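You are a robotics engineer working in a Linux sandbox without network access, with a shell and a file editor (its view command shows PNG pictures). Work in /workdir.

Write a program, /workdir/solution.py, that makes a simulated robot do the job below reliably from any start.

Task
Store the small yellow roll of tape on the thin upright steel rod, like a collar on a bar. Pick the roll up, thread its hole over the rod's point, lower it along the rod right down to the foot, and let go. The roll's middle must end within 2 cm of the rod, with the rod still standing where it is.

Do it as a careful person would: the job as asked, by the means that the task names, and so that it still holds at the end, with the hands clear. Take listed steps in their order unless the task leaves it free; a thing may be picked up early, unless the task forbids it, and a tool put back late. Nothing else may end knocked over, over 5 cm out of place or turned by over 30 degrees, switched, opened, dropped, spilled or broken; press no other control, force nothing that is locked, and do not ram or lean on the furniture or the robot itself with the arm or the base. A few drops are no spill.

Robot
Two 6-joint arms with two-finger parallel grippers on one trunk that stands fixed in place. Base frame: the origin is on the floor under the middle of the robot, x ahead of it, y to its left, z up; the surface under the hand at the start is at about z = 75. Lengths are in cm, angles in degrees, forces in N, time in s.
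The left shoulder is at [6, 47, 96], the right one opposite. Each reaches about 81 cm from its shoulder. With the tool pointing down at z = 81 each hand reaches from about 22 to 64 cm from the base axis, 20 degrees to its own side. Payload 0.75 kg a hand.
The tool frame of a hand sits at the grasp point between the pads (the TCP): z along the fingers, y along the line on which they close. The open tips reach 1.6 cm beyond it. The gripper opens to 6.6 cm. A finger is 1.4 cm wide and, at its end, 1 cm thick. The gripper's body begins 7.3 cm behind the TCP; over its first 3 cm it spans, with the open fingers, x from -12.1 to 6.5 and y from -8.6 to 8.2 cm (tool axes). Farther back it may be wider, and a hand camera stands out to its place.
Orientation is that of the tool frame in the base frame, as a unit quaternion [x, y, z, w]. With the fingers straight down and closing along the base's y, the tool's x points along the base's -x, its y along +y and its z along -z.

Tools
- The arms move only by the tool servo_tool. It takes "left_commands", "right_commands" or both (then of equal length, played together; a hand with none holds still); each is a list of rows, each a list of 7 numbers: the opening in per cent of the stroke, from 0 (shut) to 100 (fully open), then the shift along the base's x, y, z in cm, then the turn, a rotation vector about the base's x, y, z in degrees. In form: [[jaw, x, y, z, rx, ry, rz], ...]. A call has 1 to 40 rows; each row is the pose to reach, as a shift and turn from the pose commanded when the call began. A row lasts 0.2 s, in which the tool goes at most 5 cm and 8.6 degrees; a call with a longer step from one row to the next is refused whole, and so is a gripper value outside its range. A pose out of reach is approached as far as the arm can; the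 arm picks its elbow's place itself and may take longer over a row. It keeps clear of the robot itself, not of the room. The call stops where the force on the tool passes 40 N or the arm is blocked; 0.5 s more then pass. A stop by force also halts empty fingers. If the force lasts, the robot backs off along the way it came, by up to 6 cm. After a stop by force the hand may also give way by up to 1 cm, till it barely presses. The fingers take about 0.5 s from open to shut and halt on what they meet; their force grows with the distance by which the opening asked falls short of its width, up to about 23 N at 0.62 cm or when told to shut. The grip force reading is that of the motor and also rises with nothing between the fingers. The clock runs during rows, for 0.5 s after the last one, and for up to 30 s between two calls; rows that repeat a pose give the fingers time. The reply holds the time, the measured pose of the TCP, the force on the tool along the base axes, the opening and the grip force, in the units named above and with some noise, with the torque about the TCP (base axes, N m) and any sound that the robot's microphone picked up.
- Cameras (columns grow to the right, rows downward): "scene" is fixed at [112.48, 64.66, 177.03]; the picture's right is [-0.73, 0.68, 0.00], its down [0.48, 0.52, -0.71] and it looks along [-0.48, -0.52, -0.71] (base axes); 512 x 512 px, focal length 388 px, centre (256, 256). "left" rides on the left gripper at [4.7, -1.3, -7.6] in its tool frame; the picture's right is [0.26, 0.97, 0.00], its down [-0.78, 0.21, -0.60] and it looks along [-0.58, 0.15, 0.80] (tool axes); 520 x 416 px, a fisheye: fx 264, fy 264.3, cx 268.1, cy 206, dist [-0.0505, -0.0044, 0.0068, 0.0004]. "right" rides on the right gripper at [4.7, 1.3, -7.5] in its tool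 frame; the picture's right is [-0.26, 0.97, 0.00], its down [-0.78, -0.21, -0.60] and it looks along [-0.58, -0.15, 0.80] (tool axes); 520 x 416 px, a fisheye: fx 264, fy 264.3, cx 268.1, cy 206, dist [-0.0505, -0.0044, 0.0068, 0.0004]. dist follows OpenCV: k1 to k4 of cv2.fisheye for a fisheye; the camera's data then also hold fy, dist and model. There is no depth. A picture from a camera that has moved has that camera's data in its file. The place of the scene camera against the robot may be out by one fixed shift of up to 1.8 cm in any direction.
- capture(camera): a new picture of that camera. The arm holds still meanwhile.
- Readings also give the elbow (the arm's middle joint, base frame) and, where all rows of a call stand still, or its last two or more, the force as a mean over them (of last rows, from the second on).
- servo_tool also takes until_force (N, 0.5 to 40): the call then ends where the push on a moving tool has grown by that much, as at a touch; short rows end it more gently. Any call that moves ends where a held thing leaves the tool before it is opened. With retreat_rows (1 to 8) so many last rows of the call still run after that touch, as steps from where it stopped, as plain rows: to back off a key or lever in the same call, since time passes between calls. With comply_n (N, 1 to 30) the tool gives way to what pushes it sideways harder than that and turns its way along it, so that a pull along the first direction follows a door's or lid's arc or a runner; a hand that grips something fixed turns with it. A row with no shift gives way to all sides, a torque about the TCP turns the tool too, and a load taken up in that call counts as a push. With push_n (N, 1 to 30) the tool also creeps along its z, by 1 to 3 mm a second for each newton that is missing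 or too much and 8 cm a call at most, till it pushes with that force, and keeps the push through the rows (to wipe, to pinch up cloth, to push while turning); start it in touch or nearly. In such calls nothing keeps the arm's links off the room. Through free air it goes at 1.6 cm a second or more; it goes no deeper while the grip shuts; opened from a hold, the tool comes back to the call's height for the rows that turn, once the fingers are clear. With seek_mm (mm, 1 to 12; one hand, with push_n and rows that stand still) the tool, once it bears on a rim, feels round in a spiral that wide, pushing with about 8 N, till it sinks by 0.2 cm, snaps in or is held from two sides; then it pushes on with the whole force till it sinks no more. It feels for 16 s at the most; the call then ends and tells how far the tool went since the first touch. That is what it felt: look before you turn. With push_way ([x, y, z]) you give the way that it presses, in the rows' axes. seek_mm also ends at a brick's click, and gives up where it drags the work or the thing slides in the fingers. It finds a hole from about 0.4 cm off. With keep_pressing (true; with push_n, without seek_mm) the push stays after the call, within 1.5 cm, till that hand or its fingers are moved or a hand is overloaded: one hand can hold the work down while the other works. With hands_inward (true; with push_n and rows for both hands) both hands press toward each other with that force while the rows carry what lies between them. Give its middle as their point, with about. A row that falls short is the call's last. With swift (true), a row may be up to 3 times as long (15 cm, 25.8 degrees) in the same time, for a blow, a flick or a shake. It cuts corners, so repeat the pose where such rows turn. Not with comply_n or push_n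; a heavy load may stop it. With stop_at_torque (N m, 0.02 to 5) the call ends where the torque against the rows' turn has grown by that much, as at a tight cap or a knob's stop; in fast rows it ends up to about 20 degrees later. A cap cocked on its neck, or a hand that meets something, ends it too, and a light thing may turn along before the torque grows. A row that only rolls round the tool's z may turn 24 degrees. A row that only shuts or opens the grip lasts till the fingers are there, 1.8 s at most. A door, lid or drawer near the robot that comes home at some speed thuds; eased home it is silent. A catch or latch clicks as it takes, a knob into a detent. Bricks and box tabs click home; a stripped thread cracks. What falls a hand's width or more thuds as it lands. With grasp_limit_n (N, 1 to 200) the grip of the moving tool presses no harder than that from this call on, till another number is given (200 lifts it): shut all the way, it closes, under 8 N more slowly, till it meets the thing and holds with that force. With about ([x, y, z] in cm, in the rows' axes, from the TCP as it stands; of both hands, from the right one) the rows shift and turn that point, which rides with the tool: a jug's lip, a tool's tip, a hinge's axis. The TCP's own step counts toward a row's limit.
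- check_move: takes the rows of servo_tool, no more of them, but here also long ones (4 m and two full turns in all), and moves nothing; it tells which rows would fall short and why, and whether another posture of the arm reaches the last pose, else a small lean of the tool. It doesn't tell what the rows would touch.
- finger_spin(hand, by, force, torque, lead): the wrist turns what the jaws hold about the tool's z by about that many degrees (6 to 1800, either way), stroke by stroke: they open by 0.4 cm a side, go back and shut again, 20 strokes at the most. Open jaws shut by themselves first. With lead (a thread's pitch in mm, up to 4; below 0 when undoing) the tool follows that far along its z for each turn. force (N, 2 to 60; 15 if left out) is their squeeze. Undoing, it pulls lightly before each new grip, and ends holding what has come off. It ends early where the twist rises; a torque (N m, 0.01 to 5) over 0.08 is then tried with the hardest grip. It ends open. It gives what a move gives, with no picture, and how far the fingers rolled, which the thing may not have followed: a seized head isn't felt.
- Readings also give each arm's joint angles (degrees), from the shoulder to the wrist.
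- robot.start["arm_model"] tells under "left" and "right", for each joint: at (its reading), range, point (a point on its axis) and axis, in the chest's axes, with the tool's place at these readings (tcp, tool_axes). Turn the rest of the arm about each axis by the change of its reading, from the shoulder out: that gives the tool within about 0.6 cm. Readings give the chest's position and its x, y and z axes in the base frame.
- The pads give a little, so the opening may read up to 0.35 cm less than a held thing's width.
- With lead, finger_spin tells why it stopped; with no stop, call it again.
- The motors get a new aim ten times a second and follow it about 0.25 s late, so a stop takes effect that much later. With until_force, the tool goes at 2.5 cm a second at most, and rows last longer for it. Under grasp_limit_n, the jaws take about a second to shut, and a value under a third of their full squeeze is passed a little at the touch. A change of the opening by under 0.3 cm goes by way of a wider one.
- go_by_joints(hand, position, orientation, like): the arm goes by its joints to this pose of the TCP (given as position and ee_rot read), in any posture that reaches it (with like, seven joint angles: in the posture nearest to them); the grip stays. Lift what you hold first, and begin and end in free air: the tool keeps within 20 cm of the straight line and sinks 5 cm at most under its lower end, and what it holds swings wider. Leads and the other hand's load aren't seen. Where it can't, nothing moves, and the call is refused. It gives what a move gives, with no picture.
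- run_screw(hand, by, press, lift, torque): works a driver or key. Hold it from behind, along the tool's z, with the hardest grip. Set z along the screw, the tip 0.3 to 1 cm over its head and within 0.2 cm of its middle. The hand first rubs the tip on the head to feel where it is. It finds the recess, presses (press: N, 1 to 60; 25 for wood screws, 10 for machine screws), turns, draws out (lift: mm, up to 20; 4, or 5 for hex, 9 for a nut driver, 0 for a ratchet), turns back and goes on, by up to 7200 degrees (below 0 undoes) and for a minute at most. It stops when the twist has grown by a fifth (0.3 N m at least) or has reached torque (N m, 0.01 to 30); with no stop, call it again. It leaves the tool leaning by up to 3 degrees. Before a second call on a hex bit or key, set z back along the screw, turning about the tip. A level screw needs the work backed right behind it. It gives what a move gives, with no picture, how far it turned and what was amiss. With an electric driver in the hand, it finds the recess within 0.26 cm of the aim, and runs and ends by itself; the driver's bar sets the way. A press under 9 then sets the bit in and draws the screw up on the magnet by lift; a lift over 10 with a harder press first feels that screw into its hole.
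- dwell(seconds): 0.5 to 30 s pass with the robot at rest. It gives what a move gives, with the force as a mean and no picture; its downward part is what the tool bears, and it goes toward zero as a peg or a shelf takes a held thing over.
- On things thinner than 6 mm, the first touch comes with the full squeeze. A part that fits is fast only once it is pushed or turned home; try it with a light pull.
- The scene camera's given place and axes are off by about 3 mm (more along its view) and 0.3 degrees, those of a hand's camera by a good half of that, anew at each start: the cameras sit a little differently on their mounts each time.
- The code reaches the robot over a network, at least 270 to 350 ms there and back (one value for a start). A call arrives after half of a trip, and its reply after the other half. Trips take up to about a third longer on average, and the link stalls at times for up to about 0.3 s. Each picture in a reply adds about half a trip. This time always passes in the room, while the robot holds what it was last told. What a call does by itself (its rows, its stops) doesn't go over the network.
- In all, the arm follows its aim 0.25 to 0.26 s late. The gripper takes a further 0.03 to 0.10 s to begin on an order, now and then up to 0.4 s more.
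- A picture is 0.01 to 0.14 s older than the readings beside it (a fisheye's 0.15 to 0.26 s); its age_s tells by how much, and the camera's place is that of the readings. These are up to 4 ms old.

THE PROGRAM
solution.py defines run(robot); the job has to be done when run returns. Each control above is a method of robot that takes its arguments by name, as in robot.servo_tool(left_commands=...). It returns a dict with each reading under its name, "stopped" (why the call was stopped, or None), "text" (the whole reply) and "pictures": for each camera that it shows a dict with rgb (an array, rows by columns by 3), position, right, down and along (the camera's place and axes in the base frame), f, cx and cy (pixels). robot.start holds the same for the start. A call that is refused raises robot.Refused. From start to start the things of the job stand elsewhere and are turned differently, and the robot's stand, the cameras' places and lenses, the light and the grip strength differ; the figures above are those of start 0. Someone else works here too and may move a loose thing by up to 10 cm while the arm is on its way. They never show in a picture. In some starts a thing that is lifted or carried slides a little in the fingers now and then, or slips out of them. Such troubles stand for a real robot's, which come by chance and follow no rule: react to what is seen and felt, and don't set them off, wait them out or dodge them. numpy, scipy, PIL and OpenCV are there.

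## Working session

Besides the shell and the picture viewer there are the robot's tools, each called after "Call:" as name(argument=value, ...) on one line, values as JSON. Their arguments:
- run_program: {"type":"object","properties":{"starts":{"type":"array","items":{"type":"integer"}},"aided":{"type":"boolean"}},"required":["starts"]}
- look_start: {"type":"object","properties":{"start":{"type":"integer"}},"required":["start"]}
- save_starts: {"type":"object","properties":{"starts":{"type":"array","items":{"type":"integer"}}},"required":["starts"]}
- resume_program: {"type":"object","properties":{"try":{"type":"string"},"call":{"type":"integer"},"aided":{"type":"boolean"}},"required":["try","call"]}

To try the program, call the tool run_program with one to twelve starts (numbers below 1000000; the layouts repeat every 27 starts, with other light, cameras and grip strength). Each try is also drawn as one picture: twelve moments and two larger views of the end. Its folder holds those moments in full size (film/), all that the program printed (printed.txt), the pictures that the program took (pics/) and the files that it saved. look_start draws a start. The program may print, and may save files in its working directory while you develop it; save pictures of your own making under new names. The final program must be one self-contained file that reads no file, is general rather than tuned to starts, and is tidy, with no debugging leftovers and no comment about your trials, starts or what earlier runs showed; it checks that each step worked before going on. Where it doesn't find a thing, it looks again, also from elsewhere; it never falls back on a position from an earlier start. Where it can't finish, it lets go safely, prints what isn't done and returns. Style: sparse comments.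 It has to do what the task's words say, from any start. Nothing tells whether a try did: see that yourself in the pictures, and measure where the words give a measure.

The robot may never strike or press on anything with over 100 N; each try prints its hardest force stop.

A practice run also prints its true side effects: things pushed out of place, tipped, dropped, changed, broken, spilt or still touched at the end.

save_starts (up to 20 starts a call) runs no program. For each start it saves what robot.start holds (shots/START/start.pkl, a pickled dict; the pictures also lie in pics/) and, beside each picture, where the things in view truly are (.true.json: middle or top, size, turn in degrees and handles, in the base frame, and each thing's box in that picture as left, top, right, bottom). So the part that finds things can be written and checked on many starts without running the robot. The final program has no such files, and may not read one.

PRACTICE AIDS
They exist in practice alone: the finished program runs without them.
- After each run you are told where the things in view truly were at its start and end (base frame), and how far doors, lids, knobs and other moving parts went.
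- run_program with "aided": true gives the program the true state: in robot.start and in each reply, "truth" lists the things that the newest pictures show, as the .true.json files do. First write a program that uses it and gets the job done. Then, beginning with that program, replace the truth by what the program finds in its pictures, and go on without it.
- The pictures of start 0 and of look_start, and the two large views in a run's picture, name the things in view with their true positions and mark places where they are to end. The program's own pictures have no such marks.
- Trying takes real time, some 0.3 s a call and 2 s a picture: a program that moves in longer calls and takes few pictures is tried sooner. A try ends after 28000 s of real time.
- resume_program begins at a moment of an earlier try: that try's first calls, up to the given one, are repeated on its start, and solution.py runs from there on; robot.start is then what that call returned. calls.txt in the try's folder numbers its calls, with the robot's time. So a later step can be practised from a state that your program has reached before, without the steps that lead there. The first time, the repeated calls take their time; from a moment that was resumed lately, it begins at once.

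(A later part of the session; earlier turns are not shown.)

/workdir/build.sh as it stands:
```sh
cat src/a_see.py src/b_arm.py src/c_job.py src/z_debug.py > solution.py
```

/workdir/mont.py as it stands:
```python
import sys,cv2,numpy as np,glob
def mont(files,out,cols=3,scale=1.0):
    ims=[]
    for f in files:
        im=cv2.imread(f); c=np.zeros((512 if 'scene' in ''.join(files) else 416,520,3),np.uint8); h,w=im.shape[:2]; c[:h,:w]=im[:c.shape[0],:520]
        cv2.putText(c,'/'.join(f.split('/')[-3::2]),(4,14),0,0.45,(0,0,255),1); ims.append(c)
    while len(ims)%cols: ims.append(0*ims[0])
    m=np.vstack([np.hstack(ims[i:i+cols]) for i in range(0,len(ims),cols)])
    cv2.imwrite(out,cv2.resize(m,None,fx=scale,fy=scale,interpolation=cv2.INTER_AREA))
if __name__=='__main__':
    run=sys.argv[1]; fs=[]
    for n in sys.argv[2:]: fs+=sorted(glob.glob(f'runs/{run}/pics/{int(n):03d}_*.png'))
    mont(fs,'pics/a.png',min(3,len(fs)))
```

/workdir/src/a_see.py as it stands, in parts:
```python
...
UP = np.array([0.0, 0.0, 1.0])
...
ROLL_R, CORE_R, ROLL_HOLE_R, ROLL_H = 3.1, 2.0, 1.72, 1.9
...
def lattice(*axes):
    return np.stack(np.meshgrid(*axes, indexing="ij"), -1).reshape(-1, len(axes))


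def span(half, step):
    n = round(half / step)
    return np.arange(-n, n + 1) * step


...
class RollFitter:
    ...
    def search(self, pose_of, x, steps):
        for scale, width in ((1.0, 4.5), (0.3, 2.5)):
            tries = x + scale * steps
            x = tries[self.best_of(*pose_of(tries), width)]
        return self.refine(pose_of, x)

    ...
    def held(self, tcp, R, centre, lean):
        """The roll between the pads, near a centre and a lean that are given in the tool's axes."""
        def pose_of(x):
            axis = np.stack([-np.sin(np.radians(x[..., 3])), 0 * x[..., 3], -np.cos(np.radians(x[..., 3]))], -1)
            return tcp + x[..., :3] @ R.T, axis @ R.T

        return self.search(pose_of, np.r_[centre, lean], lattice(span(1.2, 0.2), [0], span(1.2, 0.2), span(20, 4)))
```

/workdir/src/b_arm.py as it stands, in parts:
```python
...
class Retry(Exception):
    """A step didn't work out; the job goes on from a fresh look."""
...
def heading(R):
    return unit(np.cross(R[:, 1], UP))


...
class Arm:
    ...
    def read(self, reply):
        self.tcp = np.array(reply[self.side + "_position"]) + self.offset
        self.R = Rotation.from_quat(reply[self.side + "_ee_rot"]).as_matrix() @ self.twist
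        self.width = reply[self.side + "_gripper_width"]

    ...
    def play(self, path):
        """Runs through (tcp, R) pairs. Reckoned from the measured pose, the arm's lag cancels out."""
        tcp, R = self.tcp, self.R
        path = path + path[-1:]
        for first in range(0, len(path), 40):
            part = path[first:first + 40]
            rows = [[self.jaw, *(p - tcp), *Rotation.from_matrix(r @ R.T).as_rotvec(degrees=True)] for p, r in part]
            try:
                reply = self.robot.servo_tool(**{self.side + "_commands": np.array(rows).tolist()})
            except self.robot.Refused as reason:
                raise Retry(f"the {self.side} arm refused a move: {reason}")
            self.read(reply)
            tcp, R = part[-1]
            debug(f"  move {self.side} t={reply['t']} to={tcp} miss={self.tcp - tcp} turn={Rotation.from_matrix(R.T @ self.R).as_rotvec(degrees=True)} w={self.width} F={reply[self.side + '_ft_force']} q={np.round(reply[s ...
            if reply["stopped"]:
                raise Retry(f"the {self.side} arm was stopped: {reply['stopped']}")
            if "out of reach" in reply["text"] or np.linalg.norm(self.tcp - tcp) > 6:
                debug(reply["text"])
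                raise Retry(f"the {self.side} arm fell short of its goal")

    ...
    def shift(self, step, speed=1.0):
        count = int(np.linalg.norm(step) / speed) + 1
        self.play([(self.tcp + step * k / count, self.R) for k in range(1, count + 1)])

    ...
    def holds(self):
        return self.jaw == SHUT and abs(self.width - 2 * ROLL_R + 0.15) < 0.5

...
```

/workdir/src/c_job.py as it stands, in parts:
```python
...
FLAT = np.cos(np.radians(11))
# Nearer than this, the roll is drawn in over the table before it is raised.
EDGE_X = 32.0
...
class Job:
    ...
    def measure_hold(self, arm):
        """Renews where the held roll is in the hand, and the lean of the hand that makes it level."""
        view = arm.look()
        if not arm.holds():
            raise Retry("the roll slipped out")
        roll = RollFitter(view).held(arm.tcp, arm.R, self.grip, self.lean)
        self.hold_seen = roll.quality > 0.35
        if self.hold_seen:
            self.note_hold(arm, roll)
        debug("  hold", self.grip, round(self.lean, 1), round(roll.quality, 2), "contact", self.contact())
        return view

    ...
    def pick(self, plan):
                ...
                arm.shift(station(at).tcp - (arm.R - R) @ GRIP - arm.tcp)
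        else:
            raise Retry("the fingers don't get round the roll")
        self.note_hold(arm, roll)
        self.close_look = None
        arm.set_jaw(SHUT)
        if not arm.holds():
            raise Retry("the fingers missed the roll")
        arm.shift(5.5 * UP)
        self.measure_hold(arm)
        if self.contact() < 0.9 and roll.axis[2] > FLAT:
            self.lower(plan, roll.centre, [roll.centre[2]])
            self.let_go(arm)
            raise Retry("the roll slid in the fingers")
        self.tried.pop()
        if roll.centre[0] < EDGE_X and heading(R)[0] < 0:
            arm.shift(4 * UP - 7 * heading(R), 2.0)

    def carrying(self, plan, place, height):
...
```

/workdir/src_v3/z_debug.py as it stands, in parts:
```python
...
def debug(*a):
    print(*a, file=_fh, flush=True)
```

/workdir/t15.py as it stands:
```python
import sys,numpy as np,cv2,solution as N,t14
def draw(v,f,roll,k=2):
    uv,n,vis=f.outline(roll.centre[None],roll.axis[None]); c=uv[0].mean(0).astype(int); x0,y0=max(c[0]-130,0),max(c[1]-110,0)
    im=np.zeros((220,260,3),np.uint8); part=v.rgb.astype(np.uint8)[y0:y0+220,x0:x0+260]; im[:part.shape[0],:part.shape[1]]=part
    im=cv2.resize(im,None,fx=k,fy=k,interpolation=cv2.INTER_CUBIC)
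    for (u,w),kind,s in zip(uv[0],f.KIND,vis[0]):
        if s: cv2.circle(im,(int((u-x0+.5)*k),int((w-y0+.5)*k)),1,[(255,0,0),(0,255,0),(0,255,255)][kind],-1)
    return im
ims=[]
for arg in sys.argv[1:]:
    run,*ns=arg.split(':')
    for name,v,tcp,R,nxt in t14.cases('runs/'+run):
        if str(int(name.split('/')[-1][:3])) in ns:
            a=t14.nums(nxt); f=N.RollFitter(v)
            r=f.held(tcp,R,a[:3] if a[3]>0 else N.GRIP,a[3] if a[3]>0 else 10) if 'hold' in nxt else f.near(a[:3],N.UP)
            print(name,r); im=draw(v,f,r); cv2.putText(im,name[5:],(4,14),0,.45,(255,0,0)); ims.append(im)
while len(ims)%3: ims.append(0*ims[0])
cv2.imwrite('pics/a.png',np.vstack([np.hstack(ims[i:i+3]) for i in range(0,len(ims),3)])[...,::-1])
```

Call:
run_program(starts=[39,40,41,42,43,44,45,48,51,52,57,58])

```text
start 39: the program ran to its end; ended at 101 s after 50 calls; force stops 0; side effects: none; picture: runs/012_start39/film.png
truly, at the start (base frame, cm): insulating tape middle [24.8, 10.7, 75.9], turned 87.0 degrees; welding table top top [55.0, -5.0, 75.0], turned -90.0 degrees; masking tape middle [46.5, -9.2, 76.2], turned -90.0 degrees; thin pointed rod middle [39.4, 9.5, 81.9], turned -90.0 degrees
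truly, at the end (base frame, cm): insulating tape middle [39.4, 9.6, 76.7], turned 157.0 degrees; welding table top top [55.0, -5.0, 75.0], turned -90.0 degrees; thin pointed rod middle [39.4, 9.5, 81.8], turned -90.0 degrees
done: the roll lies round the rod, on its foot

start 40: the program ran to its end; ended at 94 s after 48 calls; force stops 0; side effects: none; picture: runs/012_start40/film.png
truly, at the start (base frame, cm): insulating tape middle [32.4, -9.4, 75.9], turned -27.0 degrees; welding table top top [60.0, -5.0, 75.0], turned -90.0 degrees; thin pointed rod middle [47.9, 10.1, 81.9], turned -90.0 degrees; masking tape middle [40.5, -26.5, 76.2], turned -90.0 degrees
truly, at the end (base frame, cm): insulating tape middle [48.0, 10.1, 76.7], turned 0.0 degrees; welding table top top [60.0, -5.0, 75.0], turned -90.0 degrees; masking tape middle [40.5, -26.5, 76.2], turned -90.0 degrees
done: the roll lies round the rod, on its foot

start 41: the program ran to its end; ended at 132 s after 60 calls; force stops 0; side effects: none; picture: runs/012_start41/film.png
truly, at the start (base frame, cm): insulating tape middle [22.8, -9.8, 75.9], turned 99.0 degrees; welding table top top [60.0, 0.0, 75.0], turned -90.0 degrees; thin pointed rod middle [51.6, 12.0, 81.9], turned -90.0 degrees; masking tape middle [41.2, -22.0, 76.2], turned -90.0 degrees
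truly, at the end (base frame, cm): insulating tape middle [51.7, 11.4, 76.7], turned 123.0 degrees; welding table top top [60.0, 0.0, 75.0], turned -90.0 degrees; masking tape middle [41.2, -22.0, 76.2], turned -90.0 degrees
trying again: the roll has been moved
done: the roll lies round the rod, on its foot

start 42: the program ran to its end; ended at 128 s after 61 calls; force stops 0; side effects: none; picture: runs/012_start42/film.png
truly, at the start (base frame, cm): insulating tape middle [43.2, 2.2, 75.9], turned -80.0 degrees; welding table top top [55.0, 0.0, 75.0], turned -90.0 degrees; thin pointed rod middle [36.8, 17.1, 81.9], turned -90.0 degrees; welding torch middle [76.9, -36.4, 78.9], turned -19.0 degrees
truly, at the end (base frame, cm): insulating tape middle [37.1, 17.0, 76.7], turned 21.0 degrees; welding table top top [55.0, 0.0, 75.0], turned -90.0 degrees; thin pointed rod middle [36.8, 17.1, 81.8], turned -90.0 degrees; masking tape middle [46.0, -14.8, 76.2], turned -90.0 degrees
trying again: the roll has been moved
done: the roll lies round the rod, on its foot

start 43: the program ran to its end; ended at 198 s after 96 calls; force stops 0; side effects: none; picture: runs/012_start43/film.png
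truly, at the start (base frame, cm): insulating tape middle [25.7, -13.4, 75.9], turned -162.0 degrees; welding table top top [60.0, 0.0, 75.0], turned -90.0 degrees; thin pointed rod middle [44.5, 17.7, 81.9], turned -90.0 degrees; masking tape middle [51.0, -32.2, 76.2], turned -90.0 degrees; gas nozzle middle [77.4, -20.9, 76.1], turned -19.0 degrees
truly, at the end (base frame, cm): insulating tape middle [44.8, 17.7, 76.7], turned 173.0 degrees; welding table top top [60.0, 0.0, 75.0], turned -90.0 degrees; masking tape middle [51.0, -32.2, 76.2], turned -90.0 degrees; thin pointed rod middle [44.5, 17.7, 81.8], turned -90.0 degrees
trying again: the roll has been moved
done: the roll lies round the rod, on its foot

start 44: the program ran to its end; ended at 93 s after 46 calls; force stops 0; side effects: none; picture: runs/012_start44/film.png
truly, at the start (base frame, cm): insulating tape middle [32.9, 4.2, 75.9], turned -85.0 degrees; welding table top top [60.0, 0.0, 75.0], turned -90.0 degrees; masking tape middle [51.5, -17.2, 76.2], turned -90.0 degrees; thin pointed rod middle [48.3, 5.8, 81.9], turned -90.0 degrees
truly, at the end (base frame, cm): insulating tape middle [48.2, 5.7, 76.7], turned -76.0 degrees; welding table top top [60.0, 0.0, 75.0], turned -90.0 degrees; masking tape middle [51.5, -17.2, 76.2], turned -90.0 degrees
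done: the roll lies round the rod, on its foot

start 45: the program ran to its end; ended at 119 s after 59 calls; force stops 0; side effects: none; picture: runs/012_start45/film.png
truly, at the start (base frame, cm): insulating tape middle [42.2, 14.3, 75.9], turned 81.0 degrees; welding table top top [60.0, 0.0, 75.0], turned -90.0 degrees; masking tape middle [51.0, -8.2, 76.2], turned -90.0 degrees; thin pointed rod middle [52.6, 18.5, 81.9], turned -90.0 degrees
truly, at the end (base frame, cm): insulating tape middle [52.5, 18.5, 76.7], turned 74.0 degrees; welding table top top [60.0, 0.0, 75.0], turned -90.0 degrees; thin pointed rod middle [52.6, 18.5, 81.8], turned -90.0 degrees
trying again: the roll has been moved
done: the roll lies round the rod, on its foot

start 48: the program ran to its end; ended at 166 s after 81 calls; force stops 0; side effects: none; picture: runs/012_start48/film.png
truly, at the start (base frame, cm): insulating tape middle [48.5, -23.6, 75.9], turned 84.0 degrees; welding table top top [60.0, 0.0, 75.0], turned -90.0 degrees; thin pointed rod middle [55.3, 27.3, 81.9], turned -90.0 degrees; masking tape middle [51.0, -34.9, 76.2], turned -90.0 degrees
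truly, at the end (base frame, cm): insulating tape middle [55.5, 27.0, 76.7], turned -146.0 degrees; welding table top top [60.0, 0.0, 75.0], turned -90.0 degrees; masking tape middle [51.0, -34.9, 76.2], turned -90.0 degrees; thin pointed rod middle [55.3, 27.3, 81.8], turned -90.0 degrees
done: the roll lies round the rod, on its foot

start 51: the program ran to its end; ended at 109 s after 49 calls; force stops 0; side effects: none; picture: runs/012_start51/film.png
truly, at the start (base frame, cm): insulating tape middle [25.1, 3.3, 75.9], turned 71.0 degrees; welding table top top [60.0, 5.0, 75.0], turned -90.0 degrees; masking tape middle [40.7, -17.0, 76.2], turned -90.0 degrees; thin pointed rod middle [41.6, 19.5, 81.9], turned -90.0 degrees
truly, at the end (base frame, cm): insulating tape middle [41.6, 19.5, 76.7], turned -146.0 degrees; welding table top top [60.0, 5.0, 75.0], turned -90.0 degrees; thin pointed rod middle [41.6, 19.5, 81.8], turned -90.0 degrees; masking tape middle [40.7, -17.0, 76.2], turned -90.0 degrees
done: the roll lies round the rod, on its foot

start 52: the program ran to its end; ended at 263 s after 121 calls; force stops 0; side effects: none; picture: runs/012_start52/film.png
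truly, at the start (base frame, cm): insulating tape middle [25.4, -0.7, 75.9], turned 165.0 degrees; welding table top top [60.0, -20.0, 75.0], turned -90.0 degrees; thin pointed rod middle [41.8, 2.1, 81.9], turned -90.0 degrees; masking tape middle [51.5, -23.8, 76.2], turned -90.0 degrees
truly, at the end (base frame, cm): insulating tape middle [41.7, 2.2, 76.7], turned 149.0 degrees; welding table top top [60.0, -20.0, 75.0], turned -90.0 degrees; masking tape middle [51.5, -23.8, 76.2], turned -90.0 degrees
trying again: the roll has been moved
trying again: the roll slipped out
trying again: the roll sits badly in the fingers
done: the roll lies round the rod, on its foot

start 57: the program ran to its end; ended at 100 s after 47 calls; force stops 0; side effects: none; picture: runs/012_start57/film.png
truly, at the start (base frame, cm): insulating tape middle [25.2, -7.3, 75.9], turned 107.0 degrees; welding table top top [60.0, 5.0, 75.0], turned -90.0 degrees; masking tape middle [41.3, -17.5, 76.2], turned -90.0 degrees; thin pointed rod middle [58.0, 16.2, 81.9], turned -90.0 degrees
truly, at the end (base frame, cm): insulating tape middle [58.1, 16.3, 76.7], turned -166.0 degrees; welding table top top [60.0, 5.0, 75.0], turned -90.0 degrees; masking tape middle [41.3, -17.5, 76.2], turned -90.0 degrees
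done: the roll lies round the rod, on its foot

start 58: the program ran to its end; ended at 106 s after 48 calls; force stops 0; side effects: none; picture: runs/012_start58/film.png
truly, at the start (base frame, cm): insulating tape middle [22.4, -2.0, 75.9], turned 1.0 degrees; welding table top top [60.0, -5.0, 75.0], turned -90.0 degrees; masking tape middle [51.0, -20.3, 76.2], turned -90.0 degrees; thin pointed rod middle [55.0, 21.1, 81.9], turned -90.0 degrees
truly, at the end (base frame, cm): insulating tape middle [55.3, 20.9, 76.7], turned 113.0 degrees; welding table top top [60.0, -5.0, 75.0], turned -90.0 degrees; masking tape middle [51.0, -20.3, 76.2], turned -90.0 degrees; thin pointed rod middle [55.0, 21.1, 81.8], turned -90.0 degrees
done: the roll lies round the rod, on its foot
```

```bash
cd /workdir && grep -n "RETRY" runs/012_start52/debug.txt; grep -v "^  look" runs/012_start52/debug.txt | sed -n '/slipped out/,+0p;' ; grep -v "^  look" runs/012_start52/debug.txt | grep -B22 -A6 "slipped out" | cut -c1-200;  grep -v "^  look" runs/012_start52/debug.txt | grep -B14 "sits badly" | cut -c1-200; echo; head -42 runs/012_start58/debug.txt | tail -36 | cut -c1-190
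```

```text
18:RETRY the roll has been moved
51:RETRY the roll slipped out
90:RETRY the roll sits badly in the fingers
RETRY the roll slipped out
  move right t=37.3 to=[30.15 -6.15 99.  ] miss=[ 0.46  0.41 -0.11] turn=[-0.02 -0.06  0.3 ] w=6.6 F=[-0.6, 1.4, -8.6] q=[  41.   29.    0.   78.   50.   89. -104.]
  move right t=43.0 to=[ 28. -40. 104.] miss=[0.19 0.   1.87] turn=[ 1.62  1.33 -2.22] w=6.6 F=[7.6, -0.4, 3.4] q=[ 14. -47.   0. 135.   4.  60.  -6.]
survey rod [41.97  2.13] [0.86 0.98 0.95] roll Roll(centre=array([23.69,  4.41, 75.95]), axis=array([0., 0., 1.]), quality=0.0) blue [ 51.6 -23.6]
plans [(-76, 52.0, 1.54), (-83, 32.0, 0.85), (62, 52.0, 0.6), (69, 32.0, 0.15), (-20, 52.0, 2.04), (-20, 52.0, 2.04)]
  move left t=56.3 to=[29.77  8.91 98.  ] miss=[-0.15  0.28 -0.25] turn=[ 0.42 -1.18 -0.87] w=6.6 F=[-14.1, 12.8, -4.4] q=[  44.   22.    0.   83.   34.   85. -102.]
  move left t=60.1 to=[29.77  8.91 84.77] miss=[ 0.02 -0.14  0.43] turn=[-0.27  0.62  0.92] w=6.6 F=[3.1, -2.9, 5.1] q=[  38.   38.    0.   91.   52.   78. -128.]
  roll [24.36  4.31 76.06] [ 0. -0.  1.] 0.95
station 0 miss 0.86 -0.72 -0.28
  move left t=64.4 to=[28.51  7.38 79.88] miss=[-0.23  0.41 -0.37] turn=[ 0.35  0.06 -0.56] w=6.6 F=[-12.1, 10.4, 6.4] q=[  40.   45.    0.   90.   55.   74. -131.]
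  roll [24.43  4.18 76.09] [0. 0. 1.] 0.98
station 1 miss -0.07 -0.48 -0.39
  move left t=68.0 to=[26.82  5.95 78.3 ] miss=[-0.09  0.11  0.01] turn=[ 0.18 -0.11 -0.13] w=6.6 F=[-10.1, 10.7, 6.1] q=[  42.   47.    0.   90.   57.   72. -132.]
  roll [24.44  4.15 76.1 ] [ 0. -0.  1.] 0.98
station 2 miss -0.03 -0.03 0.02
  move left t=70.9 to=[25.7   5.08 77.47] miss=[ 0.15 -0.11  0.25] turn=[-0.45  0.28  0.48] w=6.6 F=[1.4, 0.3, 4.8] q=[  44.   47.    0.   90.   59.   70. -132.]
  roll [24.41  4.09 76.11] [-0.  0.  1.] 0.95
station 3 miss -0.10 0.27 0.23
  move left t=73.9 to=[24.86  4.43 76.93] miss=[-0.04 -0.03 -0.04] turn=[-0.22  0.19  0.21] w=6.6 F=[3.9, -2.4, 4.3] q=[  46.   48.    0.   90.   60.   69. -133.]
  roll [24.43  4.01 76.13] [ 0. -0.  1.] 0.92
station 4 miss 0.01 0.02 -0.02
  move left t=77.3 to=[24.87  4.33 76.92] miss=[-0.13  0.11 -0.08] turn=[-0.08  0.02  0.  ] w=6.08 F=[3.8, -2.1, 4.2] q=[  46.   48.    0.   91.   60.   69. -133.]
  move left t=79.6 to=[24.75  4.43 82.34] miss=[-0.13  0.24 -1.68] turn=[ 0.67  0.16 -1.61] w=4.0 F=[10.3, -11.4, -9.6] q=[  46.   43.    0.   92.   59.   71. -128.]
RETRY the roll slipped out
  move left t=82.6 to=[24.65  4.59 80.68] miss=[-0.15  0.19  0.02] turn=[ 0.34  0.2  -0.01] w=6.6 F=[12.6, -11.9, -9.5] q=[  46.   43.    0.   92.   58.   71. -128.]
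  move left t=85.2 to=[24.51  4.77 99.  ] miss=[ 0.35 -0.26 -0.33] turn=[-0.03 -0.12 -0.42] w=6.6 F=[-0.9, 1.2, -8.7] q=[  46.   25.    0.   84.   54.   86. -105.]
  move left t=90.9 to=[ 28.  40. 104.] miss=[-0.05 -0.45  1.88] turn=[-1.27  0.92  2.33] w=6.6 F=[7.5, -3.5, 1.2] q=[ 21. -48.   0. 134.  -4.  57.   6.]
survey rod [42.    2.13] [0.88 0.97 0.9 ] roll Roll(centre=array([20.  ,  2.08, 75.95]), axis=array([0., 0., 1.]), quality=0.0) blue [ 51.6 -23.6]
plans [(-90, 52.0, -3.51), (-97, 32.0, -3.69), (90, 52.0, -3.35), (-74, 52.0, -inf), (-20, 52.0, 2.04), (-20, 52.0, 2.04)]
  move right t=105.0 to=[27.27  0.   98.  ] miss=[ 0.3  -0.24 -0.22] turn=[-0.34 -0.92  0.87] w=6.6 F=[-12.8, -19.3, -4.6] q=[  53.   40.    0.   54.   32.   97. -108.]
station 2 miss -0.14 -0.06 0.09
  move right t=121.3 to=[22.33  0.81 77.59] miss=[-0.15  0.11  0.03] turn=[0.01 0.15 0.03] w=6.6 F=[5.9, 5.6, 2.3] q=[  55.   60.    0.   64.   47.   83. -125.]
  roll [20.83  1.27 76.22] [ 0. -0.  1.] 0.92
station 3 miss 0.10 0.10 -0.00
  move right t=124.3 to=[21.37  1.12 77.04] miss=[0.1  0.21 0.27] turn=[ 0.21  0.34 -0.24] w=6.6 F=[0.8, -0.9, 4.4] q=[  56.   60.    0.   65.   47.   82. -125.]
  roll [20.87  1.3  76.23] [ 0. -0.  1.] 0.94
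station 4 miss -0.08 -0.04 0.27
  move right t=127.8 to=[21.49  1.16 77.33] miss=[-0.11  0.15 -0.04] turn=[ 0.16 -0.09  0.22] w=6.08 F=[1.7, 1.2, 2.8] q=[  56.   60.    0.   65.   47.   82. -125.]
  move right t=130.1 to=[21.38  1.31 82.78] miss=[-0.36 -0.43 -2.19] turn=[-1.18 -0.5   1.65] w=6.15 F=[11.8, 15.9, -9.9] q=[  56.   55.    0.   67.   47.   85. -121.]
  hold [0.46 0.04 1.18] 51.5 0.32 contact 1.2666666666666666
  move right t=133.5 to=[27.78 -1.2  84.6 ] miss=[-0.25  0.6   1.06] turn=[ 0.57 -0.14 -0.76] w=6.06 F=[-10.6, -10.1, -2.4] q=[  49.   56.    0.   55.   44.   96. -118.]
  move right t=135.8 to=[27.53 -0.6  99.  ] miss=[ 0.45  0.23 -1.27] turn=[-0.79 -0.24  1.07] w=6.06 F=[-2.5, 0.0, -8.3] q=[  49.   50.    0.   42.   48.  110. -104.]
  move right t=143.5 to=[32.06  1.45 98.  ] miss=[-0.08 -0.21  2.04] turn=[ 1.87  1.68 -2.64] w=6.06 F=[-5.1, -16.0, -4.4] q=[ 68.  20.   0.  81. -23.  53.  45.]
  hold [0.46 0.04 1.18] 51.5 0.23 contact 1.2666666666666666
RETRY the roll sits badly in the fingers

  look right reg=True twist=[-1.75 -1.98  2.63] offset=[-0.19 -0.01  0.34] fix=[ 0.11 -0.08 -0.4 ] tcp=[ 28.01 -39.79 105.12]
survey rod [54.86 20.94] [0.88 1.   0.78] roll Roll(centre=array([22.51, -2.37, 75.95]), axis=array([0., 0., 1.]), quality=0.0) blue [ 51.2 -20.4]
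plans [(-83, 52.0, 1.07), (-83, 32.0, 0.24), (90, 52.0, 1.09), (90, 32.0, 0.64), (-20, 52.0, 2.04), (-54, 52.0, -inf)]
  move left t=23.1 to=[29.34  0.88 98.  ] miss=[ 0.08  0.15 -0.27] turn=[ 0.73 -0.84 -1.05] w=6.59 F=[-14.1, 16.9, -3.7] q=[  50.   37.    0.   58.   37.   94. -106.]
  look left reg=True twist=[ 1.22 -3.05 -0.12] offset=[0.66 0.54 1.42] fix=[ 0.21  0.19 -0.  ] tcp=[29.89  1.79 99.16]
  move left t=27.5 to=[29.34  0.88 84.77] miss=[-0.24  0.11  0.31] turn=[0.19 0.22 0.66] w=6.59 F=[0.5, -1.1, 5.8] q=[  48.   50.    0.   67.   47.   82. -122.]
  look left reg=False twist=[ 1.22 -3.05 -0.12] offset=[0.66 0.54 1.42] fix=[ 0.21  0.19 -0.  ] tcp=[29.17  1.09 85.  ]
  roll [22.4  -1.59 76.33] [ 0.01 -0.01  1.  ] 0.86
station 0 miss 0.29 0.39 -0.15
  move left t=33.4 to=[27.11  0.52 80.15] miss=[ 0.09 -0.16  0.07] turn=[-0.32  0.31 -0.14] w=6.59 F=[-1.8, 3.6, 4.7] q=[  50.   54.    0.   70.   48.   77. -124.]
  look left reg=False twist=[ 0.69 -3.12  0.52] offset=[0.66 0.54 1.42] fix=[ 0.21  0.19 -0.  ] tcp=[27.25  0.44 80.13]
  roll [22.37 -1.68 76.32] [0. 0. 1.] 0.92
station 1 miss -0.14 0.20 0.00
  move left t=37.0 to=[25.06 -0.38 78.52] miss=[ 0.02 -0.14  0.23] turn=[-0.16  0.12 -0.07] w=6.59 F=[2.7, -2.3, 4.4] q=[  52.   55.    0.   71.   50.   74. -125.]
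  look left reg=False twist=[ 0.79 -2.91  0.4 ] offset=[0.66 0.54 1.42] fix=[ 0.21  0.19 -0.  ] tcp=[25.13 -0.44 78.67]
  roll [22.37 -1.69 76.3 ] [-0.  0.  1.] 0.94
station 2 miss -0.07 0.06 0.16
  move left t=40.1 to=[23.77 -1.01 77.67] miss=[-0.05 -0.08 -0.01] turn=[ 0.12  0.03 -0.07] w=6.59 F=[3.7, -2.3, 4.0] q=[  54.   56.    0.   72.   52.   72. -126.]
  look left reg=False twist=[ 0.94 -2.93  0.22] offset=[0.66 0.54 1.42] fix=[ 0.21  0.19 -0.  ] tcp=[23.79 -1.02 77.59]
  roll [22.36 -1.73 76.32] [0. 0. 1.] 0.95
station 3 miss -0.03 -0.02 -0.11
  move left t=43.2 to=[22.87 -1.48 77.14] miss=[-0.07 -0.01  0.08] turn=[-0.    0.18  0.01] w=6.59 F=[1.3, -0.5, 4.3] q=[  55.   56.    0.   73.   52.   71. -126.]
  look left reg=False twist=[ 0.95 -2.83  0.21] offset=[0.66 0.54 1.42] fix=[ 0.21  0.19 -0.  ] tcp=[22.85 -1.42 77.17]
  roll [22.37 -1.76 76.34] [0. 0. 1.] 0.93
station 4 miss -0.02 -0.10 0.00
  move left t=46.9 to=[22.85 -1.42 77.17] miss=[-0.11 -0.08 -0.03] turn=[ 0.1   0.05 -0.11] w=6.04 F=[-1.3, 1.7, 4.8] q=[  55.   56.    0.   73.   52.   71. -126.]
  move left t=49.1 to=[22.73 -1.5  82.64] miss=[-0.29  0.33 -2.01] turn=[ 1.05 -0.49 -1.5 ] w=6.04 F=[9.6, -13.6, -10.1] q=[  55.   52.    0.   74.   51.   74. -122.]
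  look left reg=False twist=[ 0.97 -2.76  0.19] offset=[0.66 0.54 1.42] fix=[ 0.21  0.19 -0.  ] tcp=[22.51 -1.07 80.6 ]
  hold [0.26 0.   0.93] 51.9 0.89 contact 1.51025641025641
  move left t=52.9 to=[28.83  1.95 84.6 ] miss=[-0.39 -0.16 -0.19] turn=[ 0.34 -0.36 -0.27] w=6.04 F=[-2.6, 1.0, -8.3] q=[  48.   51.    0.   69.   47.   84. -120.]
  move left t=55.2 to=[28.44  1.79 99.  ] miss=[ 0.51 -0.45  0.03] turn=[ 0.13  0.2  -0.17] w=6.03 F=[-1.0, 0.0, -8.3] q=[  48.   41.    0.   57.   47.   98. -105.]
  move left t=61.9 to=[45.41 23.98 98.  ] miss=[-0.02 -0.29  0.9 ] turn=[-1.19  2.38  2.32] w=6.03 F=[11.8, -7.1, 0.2] q=[ 28.   4.   0. 108.  12.  40. -28.]
  look left reg=True twist=[ 2.25  1.05 -2.1 ] offset=[0.29 0.3  0.1 ] fix=[ 0.21  0.19 -0.  ] tcp=[45.01 23.54 97.55]
  hold [0.35 0.02 0.81] 51.7 0.96 contact 1.3641025641025641
  move left t=65.4 to=[52.84 30.66 98.  ] miss=[-0.19  0.12  1.08] turn=[-0.19 -0.78 -0.03] w=6.03 F=[-13.1, 2.1, -2.9] q=[ 12.   8.   0. 101.  28.  42. -54.]
  look left reg=True twist=[ 2.3  -0.04 -2.05] offset=[ 0.37 -0.    0.37] fix=[ 0.21  0.19 -0.  ] tcp=[52.73 30.56 99.28]
```

View /workdir/runs/012_start52/film.png

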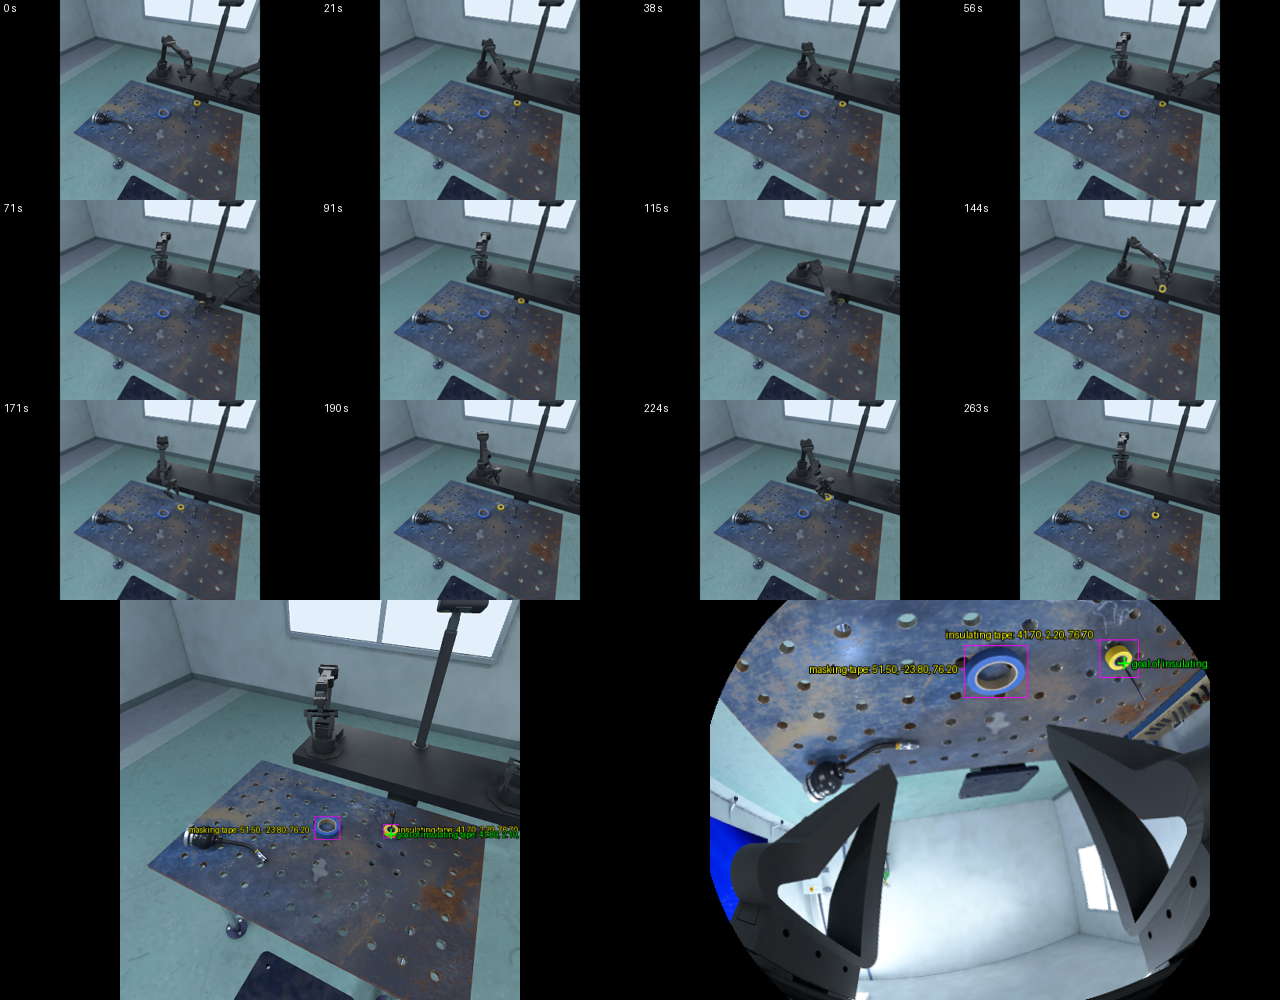

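```bash
cd /workdir && ls runs/012_start52/pics | grep png | tr '\n' ' '; grep -n "" runs/012_start52/calls.txt | sed -n 28,40p | cut -c1-200; python mont.py 012_start52 32 35 59 62 66 68 69 70 71| true; grep -v "^  look" runs/012_start52/debug.txt | grep -A24 "sits badly" | cut -c1-200
```

```text
000_left.png 000_right.png 000_scene.png 004_scene.png 005_left.png 006_right.png 009_right.png 010_scene.png 012_right.png 015_right.png 021_scene.png 022_left.png 023_right.png 026_left.png 027_scene.png 029_left.png 032_left.png 034_left.png 037_left.png 039_left.png 043_left.png 049_scene.png 050_left.png 051_right.png 054_right.png 055_scene.png 057_right.png 060_right.png 062_right.png 065_right.png 067_right.png 071_right.png 076_right.png 078_right.png 079_scene.png 081_right.png 083_right.png 086_right.png 095_scene.png 096_left.png 097_right.png 100_right.png 101_scene.png 103_right.png 105_right.png 107_right.png 110_right.png 112_right.png 116_right.png 119_right.png 121_right.png 122_scene.png 125_right.png 127_right.png 129_right.png 132_right.png 134_right.png 136_right.png 142_right.png 28:28 70.9 s servo_tool
29:29 71.2 s capture
30:30 73.9 s servo_tool
31:31 74.2 s capture
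32:32 77.3 s servo_tool
33:33 79.6 s servo_tool
34:34 79.9 s capture
35:35 82.6 s servo_tool
36:36 85.2 s servo_tool
37:37 90.9 s servo_tool
38:38 91.2 s capture
39:39 91.8 s capture
40:40 93.8 s capture
RETRY the roll sits badly in the fingers
put down at [ 38.   -12.    75.95] 26.999999999999993 51.52204657194102
  move right t=149.6 to=[ 37.87 -12.62  98.  ] miss=[ 0.14  0.38 -0.99] turn=[-0.83  1.02  0.71] w=6.06 F=[11.0, 11.4, -2.6] q=[ 40.   8.   0. 106.  26.  40. -50.]
  hold [0.46 0.04 1.18] 51.5 0.22 contact 1.2666666666666666
  move right t=154.4 to=[ 37.87 -12.62  85.1 ] miss=[0.05 0.04 1.73] turn=[ 0.85 -1.05 -0.74] w=6.03 F=[0.8, 1.9, 5.5] q=[  36.   19.    0.  123.   99.   29. -129.]
  hold [-0.82  0.01  1.92] 71.2 0.36 contact 0.0
  move right t=158.5 to=[ 37.48 -13.94  79.49] miss=[-0.1  -0.1  -0.04] turn=[0.13 0.2  0.2 ] w=6.03 F=[-2.3, 0.2, 7.3] q=[  34.   30.    0.  125.  115.   37. -150.]
  hold [ 0.56 -0.08  1.26] 87.2 0.55 contact 1.0717948717948718
lower 78.9372375064729 [-0.42 -1.57 -0.74]
  move right t=161.9 to=[ 37.76 -12.59  78.16] miss=[0.23 0.31 0.78] turn=[ 0.21 -1.21  0.08] w=5.92 F=[-8.3, -7.5, 17.2] q=[  35.   33.    0.  122.  118.   37. -151.]
  hold [ 0.53 -0.01  1.31] 79.2 0.49 contact 1.1205128205128205
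lower 76.9372375064729 [0.14 0.31 0.77]
  move right t=164.5 to=[ 37.94 -12.39  78.05] miss=[0.27 0.16 0.1 ] turn=[ 0.29 -0.1   0.02] w=5.93 F=[-5.5, -7.5, 15.5] q=[  35.   35.    0.  121.  119.   38. -153.]
  move right t=166.4 to=[ 38.21 -12.23  78.15] miss=[-0.35 -0.23 -1.  ] turn=[-0.48  1.16  0.14] w=6.6 F=[-2.9, -2.7, 5.2] q=[  35.   36.    0.  121.  119.   37. -153.]
  move right t=168.6 to=[ 37.59 -13.42  81.65] miss=[-0.39 -0.04 -1.39] turn=[-0.86  1.1   0.51] w=6.6 F=[8.0, 6.0, -11.5] q=[  34.   29.    0.  124.  111.   36. -144.]
  move right t=170.7 to=[ 35.58 -19.24  86.26] miss=[0.34 0.02 0.31] turn=[ 0.36 -0.04  0.01] w=6.6 F=[9.8, 6.7, -10.5] q=[  26.   13.    0.  133.   95.   38. -133.]
  move left t=172.1 to=[ 28.  40. 104.] miss=[-0.25  0.21  0.5 ] turn=[-0.6  -1.07  0.08] w=6.6 F=[-3.5, -0.5, 8.3] q=[ 15. -48.   0. 138.   3.  56.   0.]
  move right t=174.1 to=[ 35.93 -19.22  99.  ] miss=[-0.16  0.01 -0.07] turn=[-0.35  0.22  0.34] w=6.6 F=[0.2, 2.5, -9.1] q=[ 27.  -5.   0. 125.  63.  43. -92.]
  move right t=177.6 to=[ 28. -40. 104.] miss=[0.47 0.3  1.23] turn=[ 0.87 -0.81 -1.29] w=6.6 F=[10.2, 3.3, 3.7] q=[ 19. -48.   0. 137.   1.  55.  -2.]
survey rod [41.99  2.15] [0.88 0.96 0.89] roll Roll(centre=array([ 37.36, -12.51,  75.95]), axis=array([0., 0., 1.]), quality=0.0) blue [ 51.6 -23.6]
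plans [(20, 52.0, 0.76), (62, 52.0, -inf), (27, 52.0, 1.98), (-34, 32.0, 1.63), (-20, 52.0, 2.04), (20, 52.0, 2.04)]
  move right t=188.2 to=[ 35.37 -19.81  98.  ] miss=[-0.24 -0.53 -0.27] turn=[ 0.06 -0.27  0.12] w=6.6 F=[-9.8, -6.2, -2.7] q=[ 32.  -5.   0. 120.  30.  42. -61.]
  move right t=192.0 to=[ 35.37 -19.81  84.77] miss=[0.21 0.56 0.39] turn=[ 0.35  0.09 -0.55] w=6.6 F=[2.7, 2.1, 6.8] q=[  27.   15.    0.  135.  100.   35. -140.]
  roll [ 37.58 -12.55  76.02] [-0. -0.  1.] 0.96
station 0 miss -0.05 -0.07 -0.57
```

```bash
cd /workdir && python mont.py 012_start52 43 57 67 71 76 78 81 83 86
```

```text
(no output)
```

View /workdir/pics/a.png

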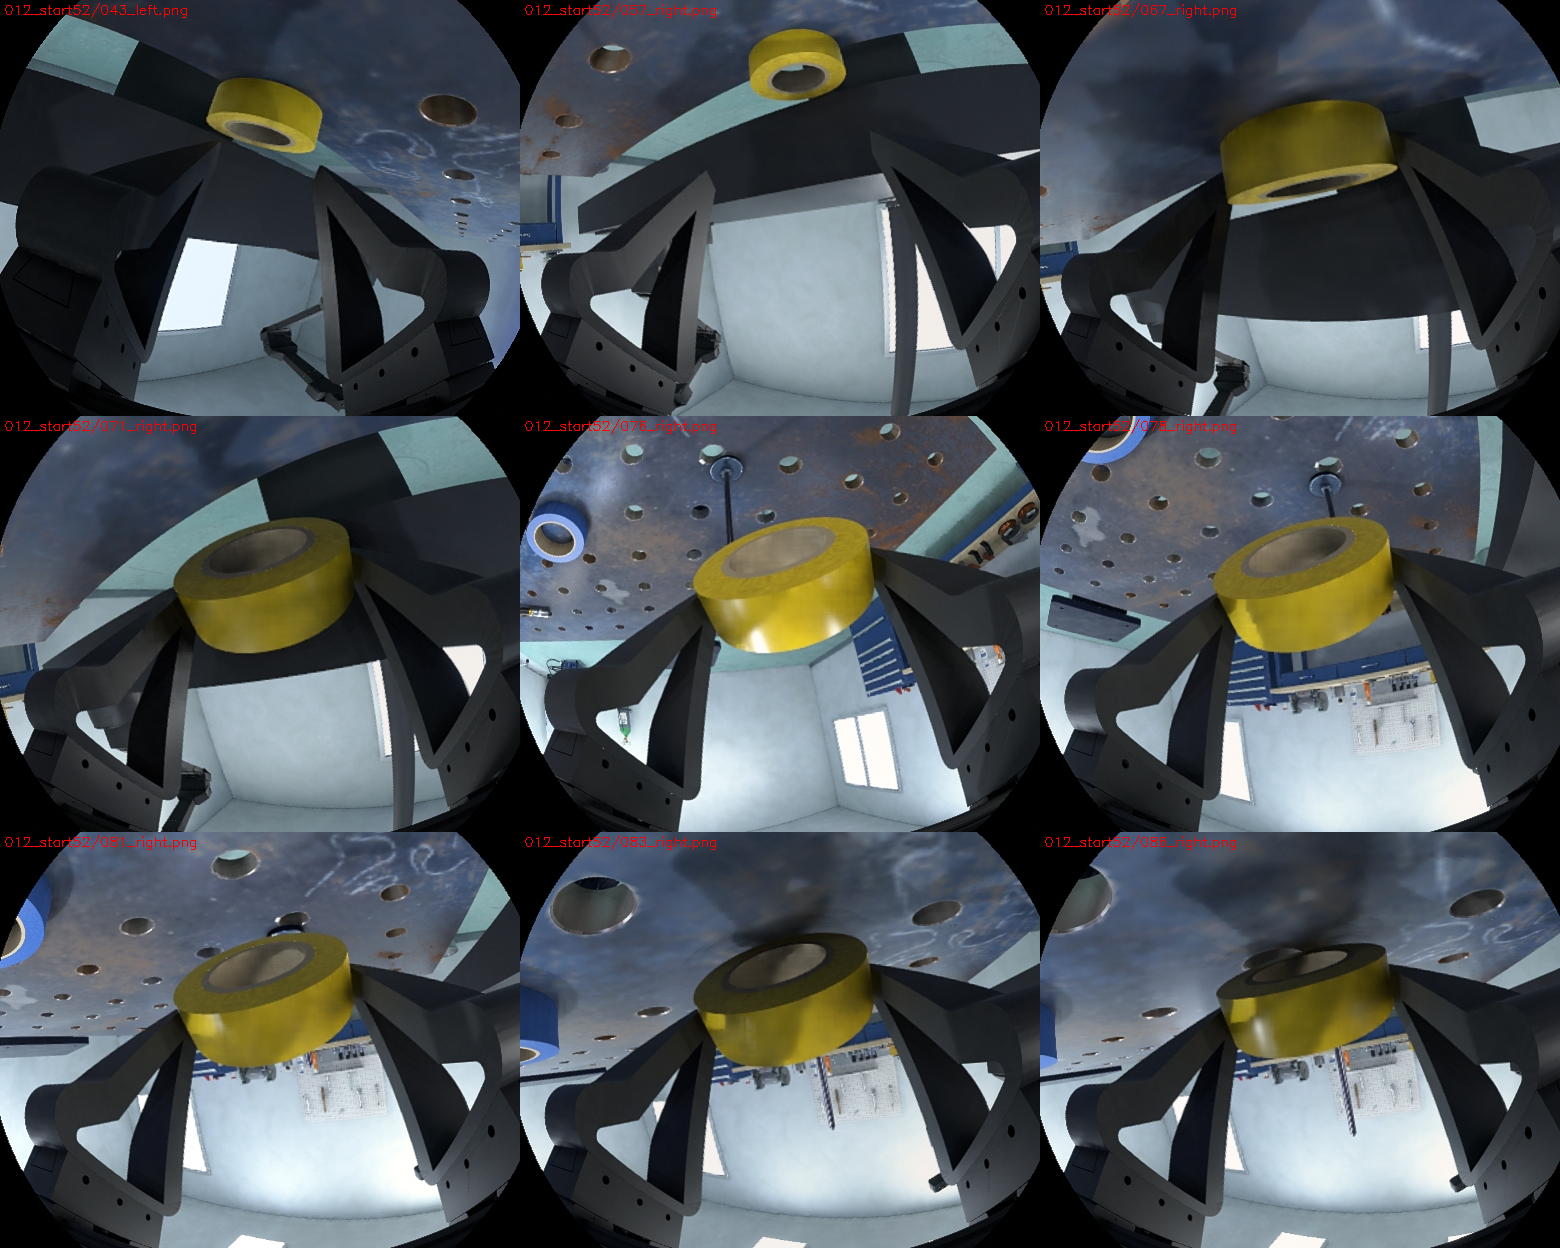

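```bash
cd /workdir && python - <<'EOF'
p='src/a_see.py'; s=open(p).read()
old=s[s.index("        return self.search(pose_of, np.r_[centre, lean], lattice("):]
s=s.replace(old,'''        steps, rolls = lattice(span(1.2, 0.2), [0], span(1.2, 0.2), span(20, 4)), []
        for pivoted in (0, 36, -36, 72, -72):
            rolls.append(self.search(pose_of, np.r_[centre, lean + pivoted], steps))
            if rolls[-1].quality > 0.7:
                break
        return max(rolls, key=lambda roll: roll.quality)
''')
open(p,'w').write(s)

p='src/b_arm.py'; s=open(p).read()
s=s.replace('''        tcp, R = self.tcp, self.R
        path = path + path[-1:]
''','''        tcp, R, held = self.tcp, self.R, self.holds()
        path = path + path[-1:]
''')
s=s.replace('''            if reply["stopped"]:
''','''            if held and not self.holds():
                debug(reply["stopped"])
                raise Retry("the roll slipped out")
            if reply["stopped"]:
''')
s=s.replace("abs(self.width - 2 * ROLL_R + 0.15) < 0.5","-0.65 < self.width - 2 * ROLL_R < 0.25")
open(p,'w').write(s)

p='src/c_job.py'; s=open(p).read()
s=s.replace('''        if roll.centre[0] < EDGE_X and heading(R)[0] < 0:
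            arm.shift(4 * UP - 7 * heading(R), 2.0)
''','')
s=s.replace('''        arm.shift(5.5 * UP)
''','''        at_edge = roll.centre[0] < EDGE_X and heading(R)[0] < 0
        arm.shift(6.5 * (UP - heading(R)) if at_edge else 5.5 * UP)
''')
s=s.replace("# Nearer than this, the roll is drawn in over the table before it is raised.","# Nearer than this, the roll is drawn in over the table as it is lifted.")
s=s.replace('''        if not arm.holds():
            raise Retry("the roll slipped out")
        roll = RollFitter''','''        roll = RollFitter''')
s=s.replace("self.hold_seen = roll.quality > 0.35","self.hold_seen = roll.quality > 0.5")
open(p,'w').write(s)
EOF
sh build.sh; python t15.py 012_start52:71:76:78:81:83:86
```

```text
runs/012_start52/pics/071_right Roll(centre=array([20.81,  0.77, 79.3 ]), axis=array([-0.59,  0.2 ,  0.78]), quality=np.float64(0.6415094339622641))
runs/012_start52/pics/076_right Roll(centre=array([31.23,  1.13, 98.79]), axis=array([0.71, 0.45, 0.54]), quality=np.float64(0.8018867924528302))
runs/012_start52/pics/078_right Roll(centre=array([ 38.85, -12.62,  95.75]), axis=array([0.22, 0.78, 0.58]), quality=np.float64(0.8679245283018868))
runs/012_start52/pics/081_right Roll(centre=array([ 38.18, -13.13,  84.69]), axis=array([0.16, 0.63, 0.76]), quality=np.float64(0.8490566037735849))
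runs/012_start52/pics/083_right Roll(centre=array([ 37.58, -13.62,  78.19]), axis=array([0.15, 0.56, 0.81]), quality=np.float64(0.5283018867924528))
runs/012_start52/pics/086_right Roll(centre=array([ 38.14, -11.77,  77.7 ]), axis=array([0.12, 0.43, 0.9 ]), quality=np.float64(0.5094339622641509))
```

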